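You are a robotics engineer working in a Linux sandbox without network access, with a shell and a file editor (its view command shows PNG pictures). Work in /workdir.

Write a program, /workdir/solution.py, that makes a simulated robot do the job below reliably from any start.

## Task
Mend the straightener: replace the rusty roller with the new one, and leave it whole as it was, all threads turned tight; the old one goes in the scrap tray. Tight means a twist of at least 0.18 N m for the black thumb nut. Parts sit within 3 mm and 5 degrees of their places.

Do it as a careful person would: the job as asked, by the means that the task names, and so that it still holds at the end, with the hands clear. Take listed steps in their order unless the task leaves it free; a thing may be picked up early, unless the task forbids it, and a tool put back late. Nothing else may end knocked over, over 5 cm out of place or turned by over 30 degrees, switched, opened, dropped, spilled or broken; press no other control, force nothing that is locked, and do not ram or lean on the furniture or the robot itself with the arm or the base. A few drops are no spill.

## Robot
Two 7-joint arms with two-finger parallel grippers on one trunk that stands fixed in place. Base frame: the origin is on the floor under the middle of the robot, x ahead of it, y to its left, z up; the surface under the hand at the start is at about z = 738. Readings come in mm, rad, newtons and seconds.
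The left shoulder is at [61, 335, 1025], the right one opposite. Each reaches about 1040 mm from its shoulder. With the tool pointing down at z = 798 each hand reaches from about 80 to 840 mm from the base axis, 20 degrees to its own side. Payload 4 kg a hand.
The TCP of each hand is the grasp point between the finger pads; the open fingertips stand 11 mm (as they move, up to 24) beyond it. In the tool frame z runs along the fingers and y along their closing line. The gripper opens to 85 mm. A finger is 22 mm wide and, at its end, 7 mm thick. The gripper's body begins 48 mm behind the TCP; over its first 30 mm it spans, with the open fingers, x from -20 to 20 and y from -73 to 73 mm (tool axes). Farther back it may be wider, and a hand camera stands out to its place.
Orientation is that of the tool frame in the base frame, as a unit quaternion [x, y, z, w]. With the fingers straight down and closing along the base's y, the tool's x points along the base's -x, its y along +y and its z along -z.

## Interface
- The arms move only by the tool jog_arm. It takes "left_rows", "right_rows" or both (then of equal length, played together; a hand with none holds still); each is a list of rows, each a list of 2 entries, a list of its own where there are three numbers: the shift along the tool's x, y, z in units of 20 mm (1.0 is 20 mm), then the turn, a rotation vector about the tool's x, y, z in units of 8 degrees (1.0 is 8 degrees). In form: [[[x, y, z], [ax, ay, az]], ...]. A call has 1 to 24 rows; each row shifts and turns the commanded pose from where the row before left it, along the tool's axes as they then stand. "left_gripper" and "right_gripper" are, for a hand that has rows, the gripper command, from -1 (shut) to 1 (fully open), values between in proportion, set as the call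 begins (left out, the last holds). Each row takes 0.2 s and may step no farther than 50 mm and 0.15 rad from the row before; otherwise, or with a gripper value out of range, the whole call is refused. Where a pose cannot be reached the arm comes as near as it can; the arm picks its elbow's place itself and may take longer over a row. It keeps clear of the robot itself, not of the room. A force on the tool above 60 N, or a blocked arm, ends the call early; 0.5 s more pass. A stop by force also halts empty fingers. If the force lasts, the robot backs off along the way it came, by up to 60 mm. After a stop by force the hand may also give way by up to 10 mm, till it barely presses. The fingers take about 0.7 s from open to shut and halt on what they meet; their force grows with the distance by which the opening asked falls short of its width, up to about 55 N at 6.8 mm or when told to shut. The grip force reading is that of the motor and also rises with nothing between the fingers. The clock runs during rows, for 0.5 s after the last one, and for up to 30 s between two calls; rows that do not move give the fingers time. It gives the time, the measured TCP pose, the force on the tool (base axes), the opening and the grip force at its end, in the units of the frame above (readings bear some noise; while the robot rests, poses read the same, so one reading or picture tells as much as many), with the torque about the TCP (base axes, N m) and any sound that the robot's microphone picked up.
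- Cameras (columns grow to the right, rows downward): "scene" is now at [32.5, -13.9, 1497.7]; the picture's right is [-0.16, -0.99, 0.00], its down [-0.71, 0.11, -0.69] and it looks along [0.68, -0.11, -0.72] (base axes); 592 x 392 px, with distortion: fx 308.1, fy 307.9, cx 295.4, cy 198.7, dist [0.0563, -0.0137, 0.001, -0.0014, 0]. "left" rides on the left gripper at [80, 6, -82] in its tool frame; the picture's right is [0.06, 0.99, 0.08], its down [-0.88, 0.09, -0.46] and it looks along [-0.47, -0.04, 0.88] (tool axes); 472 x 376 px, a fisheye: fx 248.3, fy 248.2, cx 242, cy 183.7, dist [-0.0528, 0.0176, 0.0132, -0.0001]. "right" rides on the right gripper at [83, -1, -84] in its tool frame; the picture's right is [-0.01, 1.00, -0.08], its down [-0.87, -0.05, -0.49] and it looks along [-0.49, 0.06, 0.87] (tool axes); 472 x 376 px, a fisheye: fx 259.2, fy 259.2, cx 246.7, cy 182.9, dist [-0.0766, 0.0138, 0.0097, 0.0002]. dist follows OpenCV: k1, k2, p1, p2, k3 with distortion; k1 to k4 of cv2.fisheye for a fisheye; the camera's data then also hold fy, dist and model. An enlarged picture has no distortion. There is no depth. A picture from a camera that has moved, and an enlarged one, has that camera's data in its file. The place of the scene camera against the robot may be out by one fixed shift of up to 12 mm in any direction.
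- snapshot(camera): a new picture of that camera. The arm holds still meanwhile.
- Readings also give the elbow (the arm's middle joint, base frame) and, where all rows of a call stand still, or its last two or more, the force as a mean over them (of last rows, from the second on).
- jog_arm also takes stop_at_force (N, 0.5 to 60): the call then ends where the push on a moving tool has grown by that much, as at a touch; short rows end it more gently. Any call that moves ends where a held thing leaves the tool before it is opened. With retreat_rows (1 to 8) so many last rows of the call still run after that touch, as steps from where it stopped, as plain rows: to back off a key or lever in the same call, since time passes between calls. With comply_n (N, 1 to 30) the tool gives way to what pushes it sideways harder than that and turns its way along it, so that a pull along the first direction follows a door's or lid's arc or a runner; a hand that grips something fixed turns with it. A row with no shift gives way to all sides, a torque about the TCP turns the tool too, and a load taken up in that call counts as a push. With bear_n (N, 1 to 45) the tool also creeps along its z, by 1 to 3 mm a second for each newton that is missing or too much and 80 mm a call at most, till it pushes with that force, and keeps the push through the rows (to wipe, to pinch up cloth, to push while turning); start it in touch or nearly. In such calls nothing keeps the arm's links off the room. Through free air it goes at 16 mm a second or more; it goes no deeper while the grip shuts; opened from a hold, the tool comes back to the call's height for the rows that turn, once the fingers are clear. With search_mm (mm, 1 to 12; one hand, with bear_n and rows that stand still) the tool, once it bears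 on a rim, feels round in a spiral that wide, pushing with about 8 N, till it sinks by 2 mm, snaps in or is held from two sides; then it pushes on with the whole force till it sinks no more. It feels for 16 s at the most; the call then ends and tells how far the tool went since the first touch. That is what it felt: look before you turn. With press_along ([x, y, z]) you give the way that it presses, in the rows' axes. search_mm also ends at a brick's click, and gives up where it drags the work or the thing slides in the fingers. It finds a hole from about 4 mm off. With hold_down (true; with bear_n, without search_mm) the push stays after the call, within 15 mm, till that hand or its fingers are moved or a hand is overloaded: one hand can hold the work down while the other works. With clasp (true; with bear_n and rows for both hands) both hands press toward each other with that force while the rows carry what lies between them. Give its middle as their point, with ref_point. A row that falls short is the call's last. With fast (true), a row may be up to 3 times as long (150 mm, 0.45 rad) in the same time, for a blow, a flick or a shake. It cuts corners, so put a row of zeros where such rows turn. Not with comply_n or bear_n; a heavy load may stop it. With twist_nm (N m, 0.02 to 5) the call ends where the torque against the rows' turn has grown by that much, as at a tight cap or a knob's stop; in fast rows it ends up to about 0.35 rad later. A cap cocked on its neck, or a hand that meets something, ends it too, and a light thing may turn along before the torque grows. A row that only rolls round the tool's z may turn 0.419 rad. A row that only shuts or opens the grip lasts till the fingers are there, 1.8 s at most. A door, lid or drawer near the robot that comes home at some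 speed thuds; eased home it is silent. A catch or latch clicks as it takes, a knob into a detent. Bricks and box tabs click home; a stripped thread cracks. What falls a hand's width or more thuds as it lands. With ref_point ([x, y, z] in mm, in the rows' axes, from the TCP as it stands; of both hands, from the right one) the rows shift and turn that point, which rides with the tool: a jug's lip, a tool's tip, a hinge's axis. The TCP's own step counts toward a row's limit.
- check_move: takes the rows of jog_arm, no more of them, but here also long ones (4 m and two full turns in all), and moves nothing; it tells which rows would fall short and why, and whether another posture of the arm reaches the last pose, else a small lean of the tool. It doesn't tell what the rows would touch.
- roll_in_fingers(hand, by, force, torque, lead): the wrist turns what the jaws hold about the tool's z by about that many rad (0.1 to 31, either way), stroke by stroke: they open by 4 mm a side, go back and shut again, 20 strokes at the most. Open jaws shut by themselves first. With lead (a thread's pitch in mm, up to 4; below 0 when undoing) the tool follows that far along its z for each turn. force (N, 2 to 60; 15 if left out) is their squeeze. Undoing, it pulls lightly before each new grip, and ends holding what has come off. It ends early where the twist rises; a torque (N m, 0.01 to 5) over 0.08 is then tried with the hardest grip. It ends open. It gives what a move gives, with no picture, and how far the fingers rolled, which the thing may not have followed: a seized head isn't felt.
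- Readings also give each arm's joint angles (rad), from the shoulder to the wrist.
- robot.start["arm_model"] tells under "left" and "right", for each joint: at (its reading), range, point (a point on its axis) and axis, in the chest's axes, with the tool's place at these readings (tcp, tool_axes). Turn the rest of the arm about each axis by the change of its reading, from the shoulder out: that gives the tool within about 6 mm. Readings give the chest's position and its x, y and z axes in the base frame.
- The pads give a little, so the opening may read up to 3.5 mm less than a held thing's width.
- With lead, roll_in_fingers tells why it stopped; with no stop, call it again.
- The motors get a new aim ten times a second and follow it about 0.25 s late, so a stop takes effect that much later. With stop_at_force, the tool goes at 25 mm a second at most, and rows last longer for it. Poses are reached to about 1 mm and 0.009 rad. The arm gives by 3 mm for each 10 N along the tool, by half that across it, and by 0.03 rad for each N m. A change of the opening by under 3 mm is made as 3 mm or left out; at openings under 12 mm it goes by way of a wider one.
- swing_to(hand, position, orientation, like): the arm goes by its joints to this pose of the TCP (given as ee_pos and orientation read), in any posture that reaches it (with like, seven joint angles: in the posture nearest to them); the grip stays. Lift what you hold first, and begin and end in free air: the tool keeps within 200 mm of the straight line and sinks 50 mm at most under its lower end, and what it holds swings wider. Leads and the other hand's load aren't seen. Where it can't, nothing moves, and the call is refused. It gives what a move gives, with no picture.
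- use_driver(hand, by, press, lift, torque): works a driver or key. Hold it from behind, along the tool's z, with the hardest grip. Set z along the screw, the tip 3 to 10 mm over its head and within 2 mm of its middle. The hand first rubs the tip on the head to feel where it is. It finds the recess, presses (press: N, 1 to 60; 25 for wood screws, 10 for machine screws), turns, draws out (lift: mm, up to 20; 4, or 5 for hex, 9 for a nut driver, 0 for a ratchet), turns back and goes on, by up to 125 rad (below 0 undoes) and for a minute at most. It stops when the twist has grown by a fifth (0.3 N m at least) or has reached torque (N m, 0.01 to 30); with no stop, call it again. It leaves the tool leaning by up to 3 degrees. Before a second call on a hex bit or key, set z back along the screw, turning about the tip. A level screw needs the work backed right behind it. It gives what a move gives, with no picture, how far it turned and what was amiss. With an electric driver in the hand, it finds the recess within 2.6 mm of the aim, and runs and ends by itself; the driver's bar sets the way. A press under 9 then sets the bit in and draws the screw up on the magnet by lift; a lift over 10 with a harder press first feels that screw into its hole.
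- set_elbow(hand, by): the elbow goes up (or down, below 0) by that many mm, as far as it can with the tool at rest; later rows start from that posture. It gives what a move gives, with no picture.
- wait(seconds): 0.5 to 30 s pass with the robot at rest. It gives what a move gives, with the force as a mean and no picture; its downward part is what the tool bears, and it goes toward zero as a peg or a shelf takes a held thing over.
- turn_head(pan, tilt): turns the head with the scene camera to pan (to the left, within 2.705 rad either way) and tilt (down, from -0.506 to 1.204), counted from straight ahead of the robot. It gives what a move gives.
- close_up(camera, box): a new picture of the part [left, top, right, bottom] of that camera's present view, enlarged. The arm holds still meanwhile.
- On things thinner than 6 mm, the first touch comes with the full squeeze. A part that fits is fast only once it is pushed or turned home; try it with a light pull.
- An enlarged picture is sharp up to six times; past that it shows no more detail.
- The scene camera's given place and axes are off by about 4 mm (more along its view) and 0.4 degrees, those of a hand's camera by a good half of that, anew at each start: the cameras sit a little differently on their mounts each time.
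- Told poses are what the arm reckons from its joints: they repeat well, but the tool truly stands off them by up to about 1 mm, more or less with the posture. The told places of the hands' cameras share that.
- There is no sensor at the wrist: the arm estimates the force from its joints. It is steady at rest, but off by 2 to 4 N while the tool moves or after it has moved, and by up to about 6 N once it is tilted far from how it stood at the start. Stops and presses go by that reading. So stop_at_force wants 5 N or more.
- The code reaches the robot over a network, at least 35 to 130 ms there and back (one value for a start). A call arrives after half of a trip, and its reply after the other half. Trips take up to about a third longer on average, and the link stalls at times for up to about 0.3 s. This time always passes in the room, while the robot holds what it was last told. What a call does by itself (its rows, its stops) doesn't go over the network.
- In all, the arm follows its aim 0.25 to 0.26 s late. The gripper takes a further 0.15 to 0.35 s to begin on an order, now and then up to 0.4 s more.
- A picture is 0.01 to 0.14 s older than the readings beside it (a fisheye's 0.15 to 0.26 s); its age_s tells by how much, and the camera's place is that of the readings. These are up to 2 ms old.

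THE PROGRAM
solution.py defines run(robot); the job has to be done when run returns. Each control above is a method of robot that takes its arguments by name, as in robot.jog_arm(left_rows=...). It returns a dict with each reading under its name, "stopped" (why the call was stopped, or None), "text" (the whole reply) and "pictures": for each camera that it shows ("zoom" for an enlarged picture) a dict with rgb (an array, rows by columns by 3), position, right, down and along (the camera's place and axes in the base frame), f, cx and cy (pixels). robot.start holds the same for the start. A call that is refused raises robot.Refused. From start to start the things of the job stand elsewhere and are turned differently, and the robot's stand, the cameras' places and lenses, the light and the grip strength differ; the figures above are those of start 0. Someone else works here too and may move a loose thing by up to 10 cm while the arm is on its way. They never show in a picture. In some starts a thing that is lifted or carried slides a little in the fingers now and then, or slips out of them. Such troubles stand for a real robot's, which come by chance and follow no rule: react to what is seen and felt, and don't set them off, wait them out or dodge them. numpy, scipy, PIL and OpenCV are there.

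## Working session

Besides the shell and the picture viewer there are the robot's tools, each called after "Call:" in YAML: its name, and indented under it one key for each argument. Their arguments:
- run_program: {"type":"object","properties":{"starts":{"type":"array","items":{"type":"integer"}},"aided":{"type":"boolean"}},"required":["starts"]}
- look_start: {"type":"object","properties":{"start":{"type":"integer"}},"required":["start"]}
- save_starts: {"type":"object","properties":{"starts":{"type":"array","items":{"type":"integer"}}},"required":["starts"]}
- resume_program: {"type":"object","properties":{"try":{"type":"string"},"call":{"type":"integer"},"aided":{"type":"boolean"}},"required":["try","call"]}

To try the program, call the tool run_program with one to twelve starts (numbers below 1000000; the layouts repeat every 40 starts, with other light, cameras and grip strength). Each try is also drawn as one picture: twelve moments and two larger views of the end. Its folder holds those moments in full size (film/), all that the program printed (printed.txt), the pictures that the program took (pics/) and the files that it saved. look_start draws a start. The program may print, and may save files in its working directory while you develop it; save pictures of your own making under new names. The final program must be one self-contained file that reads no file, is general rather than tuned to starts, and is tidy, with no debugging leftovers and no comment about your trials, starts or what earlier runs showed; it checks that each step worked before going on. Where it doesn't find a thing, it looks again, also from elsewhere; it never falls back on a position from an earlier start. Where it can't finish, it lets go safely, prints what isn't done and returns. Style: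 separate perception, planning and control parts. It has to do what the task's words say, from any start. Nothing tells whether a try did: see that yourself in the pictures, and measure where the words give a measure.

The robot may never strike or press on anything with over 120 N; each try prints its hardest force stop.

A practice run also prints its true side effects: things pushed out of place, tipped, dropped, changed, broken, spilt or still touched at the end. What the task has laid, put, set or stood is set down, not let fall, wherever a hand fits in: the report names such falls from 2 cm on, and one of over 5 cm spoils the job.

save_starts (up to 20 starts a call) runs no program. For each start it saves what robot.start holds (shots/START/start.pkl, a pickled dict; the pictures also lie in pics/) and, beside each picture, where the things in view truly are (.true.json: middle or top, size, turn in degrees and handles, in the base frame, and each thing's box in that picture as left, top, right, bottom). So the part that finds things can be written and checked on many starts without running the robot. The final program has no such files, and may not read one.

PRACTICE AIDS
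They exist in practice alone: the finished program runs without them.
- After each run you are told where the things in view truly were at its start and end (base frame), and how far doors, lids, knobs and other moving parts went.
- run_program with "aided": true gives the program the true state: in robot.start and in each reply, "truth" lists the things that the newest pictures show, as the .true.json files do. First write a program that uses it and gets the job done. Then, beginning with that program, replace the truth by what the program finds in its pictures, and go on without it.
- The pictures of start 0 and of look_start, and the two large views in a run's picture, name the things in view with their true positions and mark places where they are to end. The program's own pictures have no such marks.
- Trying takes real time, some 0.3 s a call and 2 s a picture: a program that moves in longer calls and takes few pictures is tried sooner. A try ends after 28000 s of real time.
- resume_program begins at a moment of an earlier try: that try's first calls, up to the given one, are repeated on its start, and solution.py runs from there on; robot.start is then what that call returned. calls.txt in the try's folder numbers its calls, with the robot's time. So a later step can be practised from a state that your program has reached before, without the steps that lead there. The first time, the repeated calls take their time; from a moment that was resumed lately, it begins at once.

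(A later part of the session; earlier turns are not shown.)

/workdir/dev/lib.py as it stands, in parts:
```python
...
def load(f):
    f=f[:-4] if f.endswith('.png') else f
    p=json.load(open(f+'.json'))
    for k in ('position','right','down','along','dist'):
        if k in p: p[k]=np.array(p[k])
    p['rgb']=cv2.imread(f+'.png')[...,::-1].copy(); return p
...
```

View /workdir/pics/m1.png

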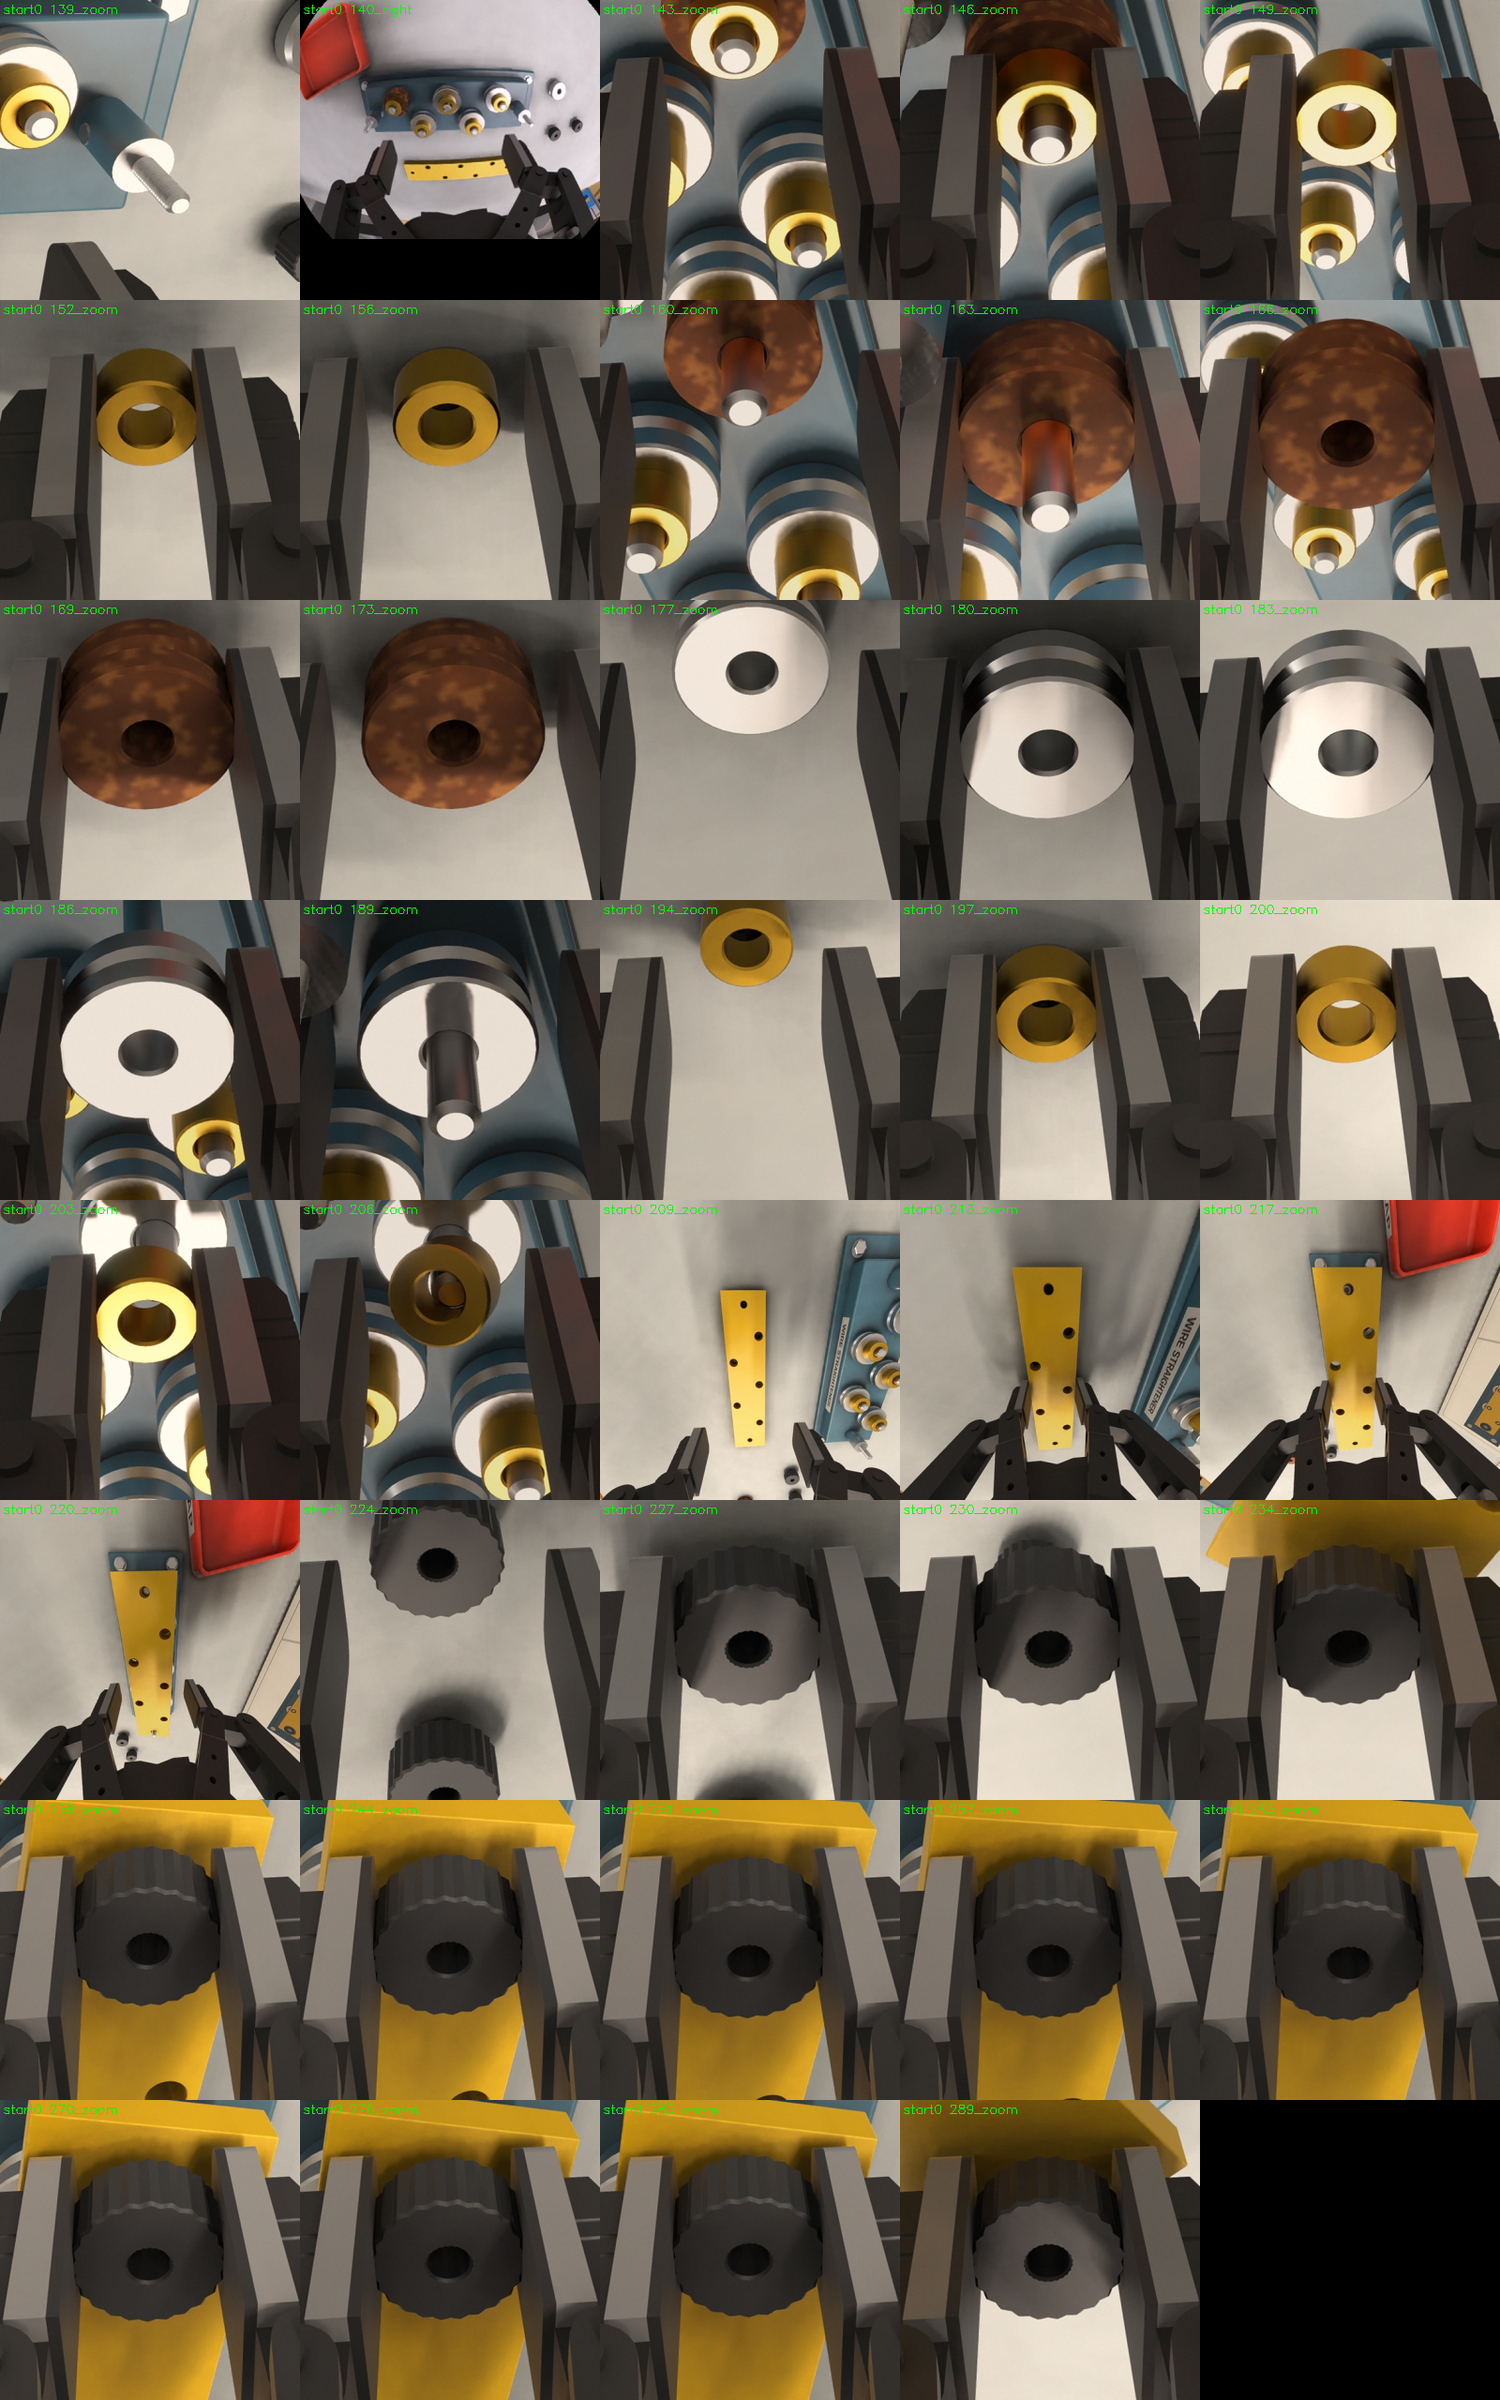

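View /workdir/runs/004_start0/pics/001_zoom.png

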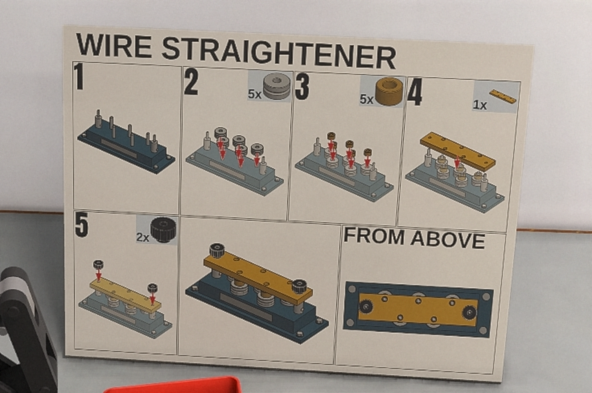

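```bash
cd /workdir && sed -n '/^def run/,$p' runs/011_start0/solution.py; sed -n '/^def run/,$p' runs/010_start0/solution.py; cut -c1-260 runs/011_start0/printed.txt | tail -50; python - <<'E'
import json
print(json.dumps(json.load(open('shots/1/pics/000_scene.true.json')))[:2500])
E
```

```text
def run(robot):
    a=Arm(robot,'right')
    def inhand(d=12,half=45):
        p=dict(pic); p0=np.array(a.last['right_ee_pos']); 
        return robot.close_up(camera='right',box=[int(U-half),int(V-half),int(U+half),int(V+half)])
    pic=robot.snapshot(camera='right')['pictures']['right']; U,V=project(pic,a.p+a.R.apply([0,0,14]))
    def pick(xy,z,h,w,name):
        a.move([*xy,860],h,grip=G(w+9)); a.move([*xy,z+22]); inhand(); a.move([*xy,z],step=4,stop_at_force=8)
        a.jog([Z],G(w-7)); a.show('grip'); inhand(); a.move([*xy,z+35],step=4,stop_at_force=30); a.move([*xy,860]); tr(inhand(),name)
    def put(xy,z,h,w,name,up=8):
        a.move([*xy,860],h); a.move([*xy,z+up]); inhand(); a.move([*xy,z-4],step=3,stop_at_force=8)
        a.jog([Z],G(w+9)); tr(inhand(),name); a.move([*xy,860])
    P=(716,-120.6)
    pick(P,808,63,17,'spacer'); put((500,-300),763.5,0,17,'spacer')
    pick(P,794,63,28.3,'rusty'); put((500,-380),763.5,0,28.3,'rusty')
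    pick((671,-329),764,80,28.3,'roller'); put(P,794,63,28.3,'roller',35)
    pick((500,-300),763.5,0,17,'spacer'); put(P,808,63,17,'spacer',20)
    a.move([562,-159,860],77.7,grip=G(60)); robot.close_up(camera='right',box=[100,0,380,280]); a.move([562,-159,763],step=10); a.jog([Z],-1); robot.close_up(camera='right',box=[70,0,410,340])
    a.move([562,-159,860]); a.move([691.4,-169.4,860]); a.move([691.4,-169.4,840]); robot.close_up(camera='right',box=[70,0,410,340]); 
    a.move([691.4,-169.4,812],step=3,stop_at_force=10); a.jog([Z],G(60)); tr(robot.close_up(camera='right',box=[70,0,410,340]),'plate'); a.move([691.4,-169.4,860])
    pick((591,-331),765,90,23.6,'nut')
    c=np.array([674.1,-248.8,850]); a.move(c+[0,0,15],110); a.move(c); a.move(c-[0,0,22],step=2,stop_at_force=6); tr(inhand(),'nut')
    c[2]=a.p[2]-1; n=9
    for i in range(14):
        a.move(c)
        r=a.jog([[[0,0,0.55/20/n],[0,0,200/8/n]]]*n,twist_nm=0.15); a.show('turn'); a.h-=200; c[2]-=0.55
        tr(inhand(),'nut')
        if r['stopped']: print(r['stopped']); break
        a.jog([Z],G(34)); a.jog([[[0,0,0],[0,0,-200/8/n]]]*n); a.h+=200; a.jog([Z],G(18)); a.show('grip')
def run(robot):
    a=Arm(robot,'right'); print(a.h,a.lean)
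    c=np.array([708.7,-90,833.])
    for i in range(8):
        a.move(c,grip=G(34)); a.jog([Z])
        n=9
        a.jog([[[0,0,0],[0,0,200/8/n]]]*n); a.h-=200
        a.jog([Z],G(18)); 
        a.jog([[[0,0,-0.55/20/n],[0,0,-200/8/n]]]*n); a.show('turn'); a.h+=200; c[2]+=0.55
        if not a.move(c+[0,0,7],step=2,stop_at_force=7)['stopped']: break
    assert not a.move(a.p+[0,0,10],step=3,stop_at_force=10)['stopped']
    a.move(a.p+[0,0,40]); a.move([590,-390,880],0)
    a.move([590,-390,775]); a.move([590,-390,755],step=2,stop_at_force=6)
    a.jog([Z],G(40)); a.show('open'); a.move([590,-390,880])
    c=np.array([691.4,-169.4,812])
    a.move(c+[0,0,60],78,grip=G(65))
    a.move(c,step=10);a.jog([Z],-1); a.show('grip'); pic=robot.snapshot(camera='right')['pictures']['right']
    assert not a.move(a.p+[0,0,30],step=3,stop_at_force=20)['stopped']
    a.move(a.p+[0,0,10]); r=zoom(robot,'right',pic,c,180); tr(r,'plate')
    a.move([560,-160,860]); a.move([560,-160,775]); a.move([560,-160,750],step=2,stop_at_force=6)
    a.jog([Z],G(60)); a.show('open'); a.move([560,-160,860])
    a.move([691-60,-169+12,860],-12,grip=1)
    r=robot.snapshot(camera='right');pic=r['pictures']['right']; tr(r,'plate')
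    zoom(robot,'right',pic,[691,-169,790],150)
    zoom(robot,'right',pic,[715,-120,790],45)
    a.move([691,-169,850],-12,grip=1)
    r=robot.snapshot(camera='right');pic=r['pictures']['right']
    zoom(robot,'right',pic,[691,-169,790],150)
    zoom(robot,'right',pic,[715,-120,790],45)
    zoom(robot,'right',pic,[705,-172,790],45)
    zoom(robot,'right',pic,[674,-249,790],45)
move [ 692.1 -169.4  835.3] err [0. 0. 0.] [0. 0. 0.] stopped in row 6 (right hand): the force on the tool changed by as much as was asked; the  F [-1.4, -1.2, -2.0] T [0.21, -0.03, -0.15] w 41.8 54.7 q [ 0.04  1.08 -0.59  0.88  0.52  1.3   0.86] t 451.3
   T [([691.0, -170.0, 806.0], -102.0, 9)]
move [ 691.  -170.1  859.9] err [-0.4 -0.7 -0.1] [-0.16  0.32  0.04]  F [0.1, -0.8, 0.4] T [0.19, -0.04, 0.05] w 60.1 0.1 q [ 0.03  1.04 -0.59  0.88  0.51  1.32  0.87] t 453.5
move [ 590.9 -331.4  860.2] err [-0.1 -0.4  0.2] [-0.32  0.38 -0.33]  F [0.1, 0.5, 0.4] T [0.01, -0.06, -0.03] w 33.1 0.0 q [-0.4   0.82 -0.7   1.46  0.55  1.06  1.17] t 455.1
move [ 592.2 -332.1  786.8] err [ 1.2 -1.1 -0.2] [-0.08  0.3  -0.16]  F [-0.1, -0.1, -0.8] T [0.04, -0.13, -0.01] w 33.1 0.1 q [-0.36  0.92 -0.63  1.51  0.61  0.92  1.12] t 456.0
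move [ 592.7 -331.7  764.7] err [ 1.7 -0.7 -0.3] [-0.08  0.3  -0.16]  F [-0.6, -1.5, 0.2] T [0.23, -0.23, 0.05] w 33.1 0.1 q [-0.35  0.95 -0.6   1.52  0.63  0.87  1.1 ] t 457.9
grip [ 592.8 -331.8  765. ] err [ 1.8 -0.8 -0. ] [-0.08  0.3  -0.16]  F [-0.6, -1.4, 0.2] T [0.21, -0.25, 0.05] w 22.7 42.8 q [-0.35  0.95 -0.6   1.52  0.63  0.87  1.1 ] t 459.2
move [ 592.  -331.4  800.5] err [ 1.  -0.4  0.5] [-0.24  0.3  -0.16]  F [-0.9, 0.2, 0.4] T [0.06, -0.18, -0.12] w 22.7 42.0 q [-0.36  0.9  -0.63  1.5   0.6   0.94  1.13] t 461.7
move [ 591.6 -332.1  860.2] err [ 0.6 -1.1  0.2] [-0.08  0.3  -0.16]  F [0.5, -0.5, -0.3] T [-0.01, -0.1, 0.07] w 22.7 42.3 q [-0.39  0.81 -0.68  1.45  0.53  1.06  1.18] t 462.6
   T [([590.0, -390.0, 746.0], -84.0, 0), ([592.0, -332.0, 841.0], -105.0, 0)]
move [ 674.9 -248.9  865.9] err [ 0.8 -0.1  0.9] [-0.05 -0.11 -0.36]  F [0.9, 0.6, 0.7] T [-0.13, -0.02, 0.09] w 22.7 42.7 q [-0.16  1.   -0.73  1.03  0.62  1.31  1.45] t 463.9
move [ 674.6 -248.8  851.3] err [0.5 0.  1.3] [-0.15 -0.05 -0.2 ]  F [-0.4, 0.9, -0.3] T [-0.19, -0.1, -0.11] w 22.7 43.2 q [-0.16  1.02 -0.72  1.05  0.62  1.27  1.44] t 464.6
move [ 674.3 -249.4  836.2] err [0. 0. 0.] [0. 0. 0.] stopped in row 9 (right hand): the force on the tool changed by as much as was asked; the  F [-0.4, 0.8, 1.3] T [-0.16, -0.04, 0.05] w 22.7 42.4 q [-0.17  1.03 -0.72  1.07  0.63  1.24  1.44] t 466.9
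   T [([590.0, -390.0, 746.0], -84.0, 0), ([674.0, -249.0, 818.0], -85.0, 0)]
move [ 674.3 -249.4  836.2] err [ 0.2 -0.6  1. ] [-0.15 -0.05 -0.2 ]  F [-1.6, -1.1, 3.2] T [-0.19, -0.04, 0.06] w 22.7 42.1 q [-0.17  1.03 -0.72  1.07  0.63  1.24  1.44] t 467.7
turn [ 674.  -248.3  835.7] err [-0.1  0.5  1. ] [ 0.39 -0.32 -0.16]  F [-2.7, -1.1, 1.9] T [0.17, -0.22, 0.01] w 22.7 42.1 q [ 0.53  1.08  1.01  1.12 -0.89  1.35 -1.2 ] t 471.1
   T [([590.0, -390.0, 746.0], -84.0, 0), ([674.0, -249.0, 817.0], 75.0, 0)]
grip [ 674.  -248.7  834.2] err [-0.1  0.1 -0.5] [-0.02  0.14 -0.2 ]  F [-0.4, 0.1, 0.0] T [-0.04, -0.02, 0.02] w 23.0 31.5 q [-0.2   1.06 -0.81  1.07  0.72  1.27  1.4 ] t 477.2
move [ 674.  -248.7  834.2] err [-0.1  0.1 -0.5] [ 0.01 -0.02 -0.2 ]  F [-0.2, 0.1, -0.1] T [-0.06, -0.03, 0.03] w 23.0 32.1 q [-0.2   1.06 -0.81  1.07  0.72  1.27  1.4 ] t 478.0
turn [ 674.1 -248.9  833.6] err [ 0.  -0.1 -0.5] [ 0.23 -0.16 -0.  ]  F [-1.1, -1.6, -0.5] T [0.1, -0.13, -0.03] w 23.0 31.6 q [ 0.51  1.05  0.92  1.12 -0.81  1.31 -1.24] t 481.4
   T [([590.0, -390.0, 746.0], -84.0, 0), ([674.0, -249.0, 817.0], -126.0, 0)]
grip [ 674.1 -248.5  833.2] err [ 0.   0.3 -0.9] [ 0.01 -0.02 -0.11]  F [-1.1, -0.6, 0.7] T [0.03, -0.24, -0.01] w 23.8 32.0 q [-0.22  1.1  -0.9   1.07  0.8   1.3   1.35] t 487.3
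move [ 674.1 -248.5  833.2] err [ 0.   0.3 -0.9] [ 0.01 -0.02 -0.11]  F [-0.8, -0.6, 0.5] T [0.04, -0.25, -0.01] w 23.8 31.5 q [-0.22  1.1  -0.9   1.07  0.8   1.3   1.35] t 488.1
turn [ 674.2 -249.   832.4] err [ 0.1 -0.2 -1.2] [ 0.31 -0.4   0.32]  F [0.2, -0.3, 1.2] T [-0.01, 0.02, -0.02] w 23.0 32.3 q [ 0.48  1.02  0.83  1.12 -0.74  1.27 -1.28] t 492.7
   T [([590.0, -390.0, 746.0], -84.0, 0), ([674.0, -249.0, 816.0], 34.0, 0)]
grip [ 673.9 -248.6  832.6] err [-0.2  0.2 -1. ] [-0.11  0.21 -0.11]  F [-1.0, -1.1, 0.9] T [0.14, -0.18, 0.03] w 22.7 26.2 q [-0.25  1.14 -1.02  1.07  0.91  1.35  1.31] t 498.7
move [ 673.9 -248.6  832.6] err [-0.2  0.2 -1. ] [-0.11  0.21 -0.11]  F [-0.8, -1.1, 0.8] T [0.18, -0.16, 0.01] w 22.7 25.8 q [-0.25  1.14 -1.02  1.07  0.91  1.35  1.31] t 499.4
turn [ 673.9 -248.8  832.1] err [-0.2 -0.  -0.9] [ 0.31 -0.08 -0.  ]  F [-0.1, -0.7, 1.0] T [0.09, -0.06, -0.08] w 22.7 26.1 q [ 0.44  1.    0.73  1.12 -0.65  1.24 -1.32] t 503.6
   T [([590.0, -390.0, 746.0], -84.0, 0), ([674.0, -249.0, 816.0], -165.0, 0)]
grip [ 674.2 -248.7  831.4] err [ 0.1  0.1 -1.6] [-0.08  0.05  0.05]  F [-0.3, -0.4, 1.4] T [0.04, -0.06, 0.01] w 23.0 31.9 q [-0.22  1.1  -0.9   1.07  0.8   1.3   1.35] t 509.6
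move [ 674.2 -248.7  831.4] err [ 0.1  0.1 -1.6] [-0.08  0.05  0.05]  F [-0.2, -0.3, 1.4] T [0.04, -0.06, 0.02] w 23.0 31.9 q [-0.22  1.1  -0.9   1.07  0.8   1.3   1.35] t 510.3
turn [ 674.1 -248.5  830.8] err [ 0.   0.3 -1.7] [ 0.23 -0.32 -0.16]  F [-0.4, -1.1, -0.4] T [0.1, -0.07, 0.01] w 23.0 32.2 q [ 0.47  1.03  0.82  1.12 -0.73  1.27 -1.27] t 514.4
   T [([590.0, -390.0, 746.0], -84.0, 0), ([674.0, -249.0, 815.0], -7.0, 0)]
grip [ 673.9 -248.7  830.6] err [-0.2  0.1 -1.9] [-0.15 -0.05 -0.11]  F [0.3, -0.7, 0.6] T [0.1, -0.05, 0.04] w 23.0 31.0 q [-0.23  1.11 -0.93  1.07  0.83  1.31  1.34] t 520.4
move [ 673.9 -248.7  830.6] err [-0.2  0.1 -1.9] [-0.15 -0.05 -0.11]  F [0.2, -0.8, 0.6] T [0.11, -0.06, 0.02] w 23.0 31.7 q [-0.23  1.11 -0.93  1.07  0.83  1.31  1.34] t 521.1
turn [ 674.  -248.7  830.1] err [-0.1  0.1 -1.8] [ 0.15 -0.24  0.16]  F [-0.4, -1.8, 0.9] T [0.09, -0.16, -0.01] w 23.0 31.7 q [ 0.47  1.03  0.82  1.12 -0.73  1.27 -1.28] t 526.5
   T [([590.0, -390.0, 746.0], -84.0, 0), ([674.0, -249.0, 815.0], 155.0, 0)]
grip [ 674.  -249.   830.3] err [-0.1 -0.2 -1.6] [-0.15 -0.05 -0.2 ]  F [1.1, -0.1, 0.0] T [-0.01, 0.15, -0.03] w 22.7 26.3 q [-0.23  1.11 -0.93  1.08  0.83  1.3   1.34] t 532.9
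move [ 674.  -249.   830.3] err [-0.1 -0.2 -1.6] [-0.15 -0.05 -0.2 ]  F [1.1, -0.1, 0.0] T [-0.01, 0.17, -0.02] w 22.7 26.6 q [-0.23  1.11 -0.93  1.08  0.83  1.3   1.34] t 533.6
turn [ 674.  -248.5  829.7] err [-0.1  0.3 -1.7] [ 0.31 -0.08  0.16]  F [-2.5, -1.2, 3.8] T [0.16, -0.25, 0.05] w 22.7 26.9 q [ 0.47  1.03  0.82  1.12 -0.72  1.26 -1.28] t 537.7
   T [([590.0, -390.0, 746.0], -84.0, 0), ([674.0, -249.0, 814.0], -46.0, 0)]
grip [ 674.1 -249.1  829.7] err [ 0.  -0.3 -1.7] [-0.18  0.11 -0.27]  F [0.0, 1.3, 3.3] T [-0.14, -0.08, 0.05] w 23.0 32.0 q [-0.24  1.13 -0.97  1.08  0.87  1.32  1.32] t 543.5
move [ 674.1 -249.1  829.7] err [ 0.  -0.3 -1.7] [-0.18  0.11 -0.27]  F [-0.3, 1.0, 3.6] T [-0.09, -0.09, 0.09] w 23.0 31.9 q [-0.24  1.13 -0.97  1.08  0.87  1.32  1.32] t 544.3
turn [ 674.  -248.1  829.5] err [-0.1  0.7 -1.3] [ 0.23 -0.16  0.4 ]  F [-4.0, -0.4, 2.1] T [0.06, -0.1, -0.04] w 23.0 31.1 q [ 0.46  1.02  0.78  1.12 -0.7   1.25 -1.3 ] t 549.1
   T [([590.0, -390.0, 746.0], -84.0, 0), ([674.0, -249.0, 813.0], 110.0, 0)]
grip [ 673.9 -249.1  829.3] err [-0.2 -0.3 -1.5] [-0.3   0.34  0.05]  F [-1.1, -0.6, 5.3] T [-0.04, -0.07, 0.01] w 23.8 31.9 q [-0.23  1.1  -0.92  1.08  0.81  1.29  1.35] t 556.3
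move [ 673.9 -249.1  829.3] err [-0.2 -0.3 -1.5] [-0.3   0.34  0.05]  F [-1.2, -0.5, 5.3] T [-0.05, -0.08, 0.01] w 23.8 31.3 q [-0.23  1.1  -0.92  1.08  0.81  1.29  1.35] t 557.1
turn [ 673.7 -249.   829.1] err [0. 0. 0.] [0. 0. 0.] stopped in row 4 (right hand): the torque grew by the amount asked; the commanded pose is  F [-0.5, 1.2, 3.6] T [-0.1, -0.07, -0.03] w 23.8 31.3 q [ 0.12  0.93 -0.    1.1  -0.01  1.11  0.55] t 559.0
   T [([590.0, -390.0, 746.0], -84.0, 0), ([674.0, -249.0, 813.0], 36.0, 0)]
stopped in row 4 (right hand): the torque grew by the amount asked; the commanded pose is now the measured one
{"time_s": 0.0, "things": [{"name": "roller", "centre": [623.0, -47.0, 785.0], "size": [29.0, 29.0, 14.0], "yaw": -95.0, "tilt": 0, "foot_top_z": [778.0, 792.0], "box": [279, 194, 287, 200]}, {"name": "roller", "centre": [562.0, -289.0, 754.0], "size": [29.0, 29.0, 14.0], "yaw": 102.0, "tilt": 0, "foot_top_z": [747.0, 761.0], "box": [345, 204, 354, 212]}, {"name": "yellow top plate", "centre": [635.0, -75.0, 808.0], "size": [186.0, 42.0, 10.0], "yaw": -95.0, "tilt": 0, "foot_top_z": [803.0, 813.0], "box": [264, 183, 316, 195]}, {"name": "black thumb nut", "centre": [642.0, 6.0, 822.0], "size": [24.0, 24.0, 17.0], "yaw": 135.0, "tilt": 0, "foot_top_z": [814.0, 831.0], "box": [264, 183, 271, 189]}, {"name": "black thumb nut", "centre": [627.0, -157.0, 822.0], "size": [24.0, 24.0, 17.0], "yaw": -95.0, "tilt": 0, "foot_top_z": [813.0, 830.0], "box": [310, 182, 316, 189]}, {"name": "rusty roller", "centre": [619.0, -100.0, 785.0], "size": [29.0, 29.0, 14.0], "yaw": -95.0, "tilt": 0, "foot_top_z": [778.0, 792.0], "box": [293, 194, 302, 199]}, {"name": "scrap", "top": [652.0, 127.0, 751.0], "size": [123.0, 93.0], "yaw": -118.0}, {"name": "scrap tray", "centre": [652.0,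 127.0, 761.0], "size": [129.0, 99.0, 28.0], "yaw": -118.0, "tilt": 0, "foot_top_z": [747.0, 775.0], "box": [215, 182, 257, 214]}]}
```

```bash
cd /workdir && tail -16 runs/014_start7/printed.txt | cut -c1-200; sed -n 3,32p runs/014_start7/printed.txt | cut -c1-120; grep -h -o "stopped in row[^|]*" runs/*/calls.txt | sort | uniq -c | sort -rn | head -5 | cut -c1-300; head -5 runs/014_start7/calls.txt | cut -c1-300; python - <<'E'
import pickle
s=pickle.load(open('shots/1/start.pkl','rb'))
print({k:(v if k not in('pictures','arm_model','text') else '...') for k,v in s.items()})
print({k:v for k,v in s['pictures']['scene'].items() if k!='rgb'})
E
```

```text
23 -28.96 0.4 26.2 71.6  []
24 -37.3 0.25 26.2 71.8 -156.0 []
25 -45.65 0.12 26.2 72.1  []
move [ 596.6 -237.6  899.8] err [-0.4  0.5  0.5] [-0.04  0.    0.  ]  F [0.9, 0.0, -1.3] T [-0.02, 0.12, -0.03] w 40.2 0.0 q [ 0.22  0.68  0.1   1.36 -0.07  1.1  -0.91] t 42.4
[ 0.2 -0.1  0.2] [0.1 0.2 0.6] [-0.2  0.1  0.3] [-0.3  0.2 -0.4] [ 0.4  0.2 -0.4] [ 0.2  -0.1  -0.11]
[-0.1 -0.1 -0.6] [ 0.2  0.4 -0.3] [ 0.1  0.5 -0. ] [ 0.3  0.4 -0.2] [-0.5 -0.1 -0.2] [ 0.24 -0.09 -0.15]
[0.6 0.2 0.3] [ 0.5  0.4 -0.4] [ 0.3 -0.1 -0.7] [ 0.6  0.3 -1.1] [-0.1 -0.4 -1. ] [ 0.22  0.05 -0.09]
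[ 0.4  0.8 -0.4] [1.  0.4 1.2] [0.6 0.2 0.2] [-0.  -0.  -0.2] [ 0.3  0.2 -0.4] [-0.04  0.16 -0.13]
[ 0.7  0.1 -0.6] [0.5 0.4 0.1] [ 0.2  0.2 -0.4] [ 0.5  0.  -0.6] [ 0.6  0.6 -0.7] [ 0.05 -0.1   0.03]
[ 0.4  0.  -0.5] [ 0.6 -0.2 -1.2] [ 0.5 -0.1 -0.8] [ 0.8  0.2 -1.7] [ 0.6  0.5 -0.9] [-0.03  0.11 -0.08]
[-0.   0.6 -0.8] [ 0.5  0.2 -1.5] [ 0.5  0.3 -1. ] [ 0.1 -0.5 -1.2] [ 0.4  0.2 -1. ] [-0.05 -0.1   0.07]
[ 0.4 -0.1 -0.3] [ 0.7  0.6 -0.2] [ 0.8  0.4 -0.2] [ 0.5  0.3 -0.9] [ 0.7  0.1 -0.4] [-0.   -0.   -0.14]
[0.7 0.1 0.1] [ 0.3  0.8 -0.6] [ 0.2  0.4 -0.7] [ 0.6  0.3 -1.1] [ 0.9  0.3 -1.2] [0.07 0.09 0.15]
[-0.2  0.6 -1.3] [0.6 0.5 0. ] [ 0.5  0.5 -1.1] [ 0.4  0.5 -0.8] [ 0.1  0.5 -1.8] [-0.11 -0.04 -0.23]
[ 1.  -0.4 -0.2] [ 0.7  0.8 -0.6] [ 0.6  0.6 -0.9] [ 0.8  0.6 -1.2] [ 0.5 -0.1 -0.9] [-0.14  0.29  0.04]
[ 0.8  0.3 -1.4] [ 0.6 -0.2 -0.1] [ 0.2 -0.1 -1.8] [ 0.6  0.  -1.9] [ 0.3  0.1 -1.2] [-0.21  0.25 -0.15]
shut 69.8 [-0.02, 0.13, 0.18] -97.0
turned 81.97 [0.02, 0.06, 0.02] -85.0
0 79.13 -0.02 25.9 72.0 -88.0 []
1 76.35 0.08 25.9 71.6  []
2 73.17 0.15 25.9 71.8 -94.0 []
3 70.21 0.12 25.9 71.7  []
4 67.16 0.13 25.9 71.9 -99.0 []
5 64.27 0.12 25.9 72.1  []
6 61.18 0.13 25.9 72.0 -105.0 []
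7 58.15 0.24 25.9 71.9  []
8 55.44 0.01 25.5 71.1 -111.0 []
9 52.36 0.23 25.5 71.6  []
10 49.54 0.37 25.5 71.6 -116.0 []
11 46.41 0.32 25.5 72.0  []
12 43.54 0.23 25.5 71.7 -122.0 []
13 40.6 0.21 25.5 71.7  []
14 37.56 0.24 25.5 71.7 -127.0 []
15 34.55 0.28 25.5 71.5  []
16 26.82 0.58 25.9 71.6 -137.0 []
17 19.23 0.56 25.9 71.5  []
18 11.14 0.87 25.9 72.2 -150.0 []
19 2.98 0.74 26.2 72.3  []
20 -5.16 0.09 26.2 71.2 -154.0 []
21 -13.78 -0.14 26.2 71.6  []
22 -21.09 0.58 25.9 71.7 -155.0 []
23 -28.96 0.4 26.2 71.6  []
24 -37.3 0.25 26.2 71.8 -156.0 []
25 -45.65 0.12 26.2 72.1  []
move [ 596.6 -237.6  899.8] err [-0.4  0.5  0.5] [-0.04  0.    0.  ]  F [0.9, 0.0, -1.3] T [-0.02, 0.12, -0.03] w 40.2 0
[ 0.2 -0.1  0.2] [0.1 0.2 0.6] [-0.2  0.1  0.3] [-0.3  0.2 -0.4] [ 0.4  0.2 -0.4] [ 0.2  -0.1  -0.11]
1 3.4 s jog_arm
2 4.9 s jog_arm
3 6.3 s jog_arm
4 7.4 s jog_arm
5 7.5 s close_up
{'stopped': None, 'text': '...', 'clock': 0.0, 'left_ee_pos': [426.5, 173.5, 1074.7], 'left_orientation': [-0.001, 1.0, -0.001, 0.002], 'left_ft_force': [0.1, 0.2, 0.0], 'left_torque': [-0.03, 0.03, 0.0], 'left_grip_width': 85.1, 'left_grip_force': 0.0, 'left_joint angles': [0.042, 0.243, -0.464, 1.515, 0.11, 1.407, 2.627], 'left_elbow': [158.0, 332.0, 1433.9], 'right_ee_pos': [506.7, -290.9, 1027.0], 'right_orientation': [0.004, 1.0, 0.003, -0.001], 'right_ft_force': [0.1, 0.0, -0.3], 'right_torque': [-0.05, 0.01, -0.01], 'right_grip_width': 85.1, 'right_grip_force': 0.1, 'right_joint angles': [-0.637, 0.709, -1.36, 1.457, 0.688, 1.52, 2.435], 'right_elbow': [269.9, -499.0, 1348.0], 'chest position': [0.0, 0.1, 1024.8], 'chest axes': [[1.0, 0.0001, 0.0], [-0.0001, 1.0, 0.0], [0.0, 0.0, 1.0]], 'head pan, tilt': [-0.115, 0.869], 'pictures': '...', 'arm_model': '...'}
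{'position': array([  29.1,   -9.9, 1492.1]), 'right': array([-0.115 , -0.9934,  0.    ]), 'down': array([-0.759 ,  0.0879, -0.6451]), 'along': array([ 0.6409, -0.0742, -0.7641]), 'f': 250.1, 'cx': 293.5, 'cy': 197.0, 'fy': 249.8, 'dist': array([ 0.0196, -0.0065,  0.    , -0.0001,  0.    ]), 'model': 'radial', 'age_s': 0.041}
```

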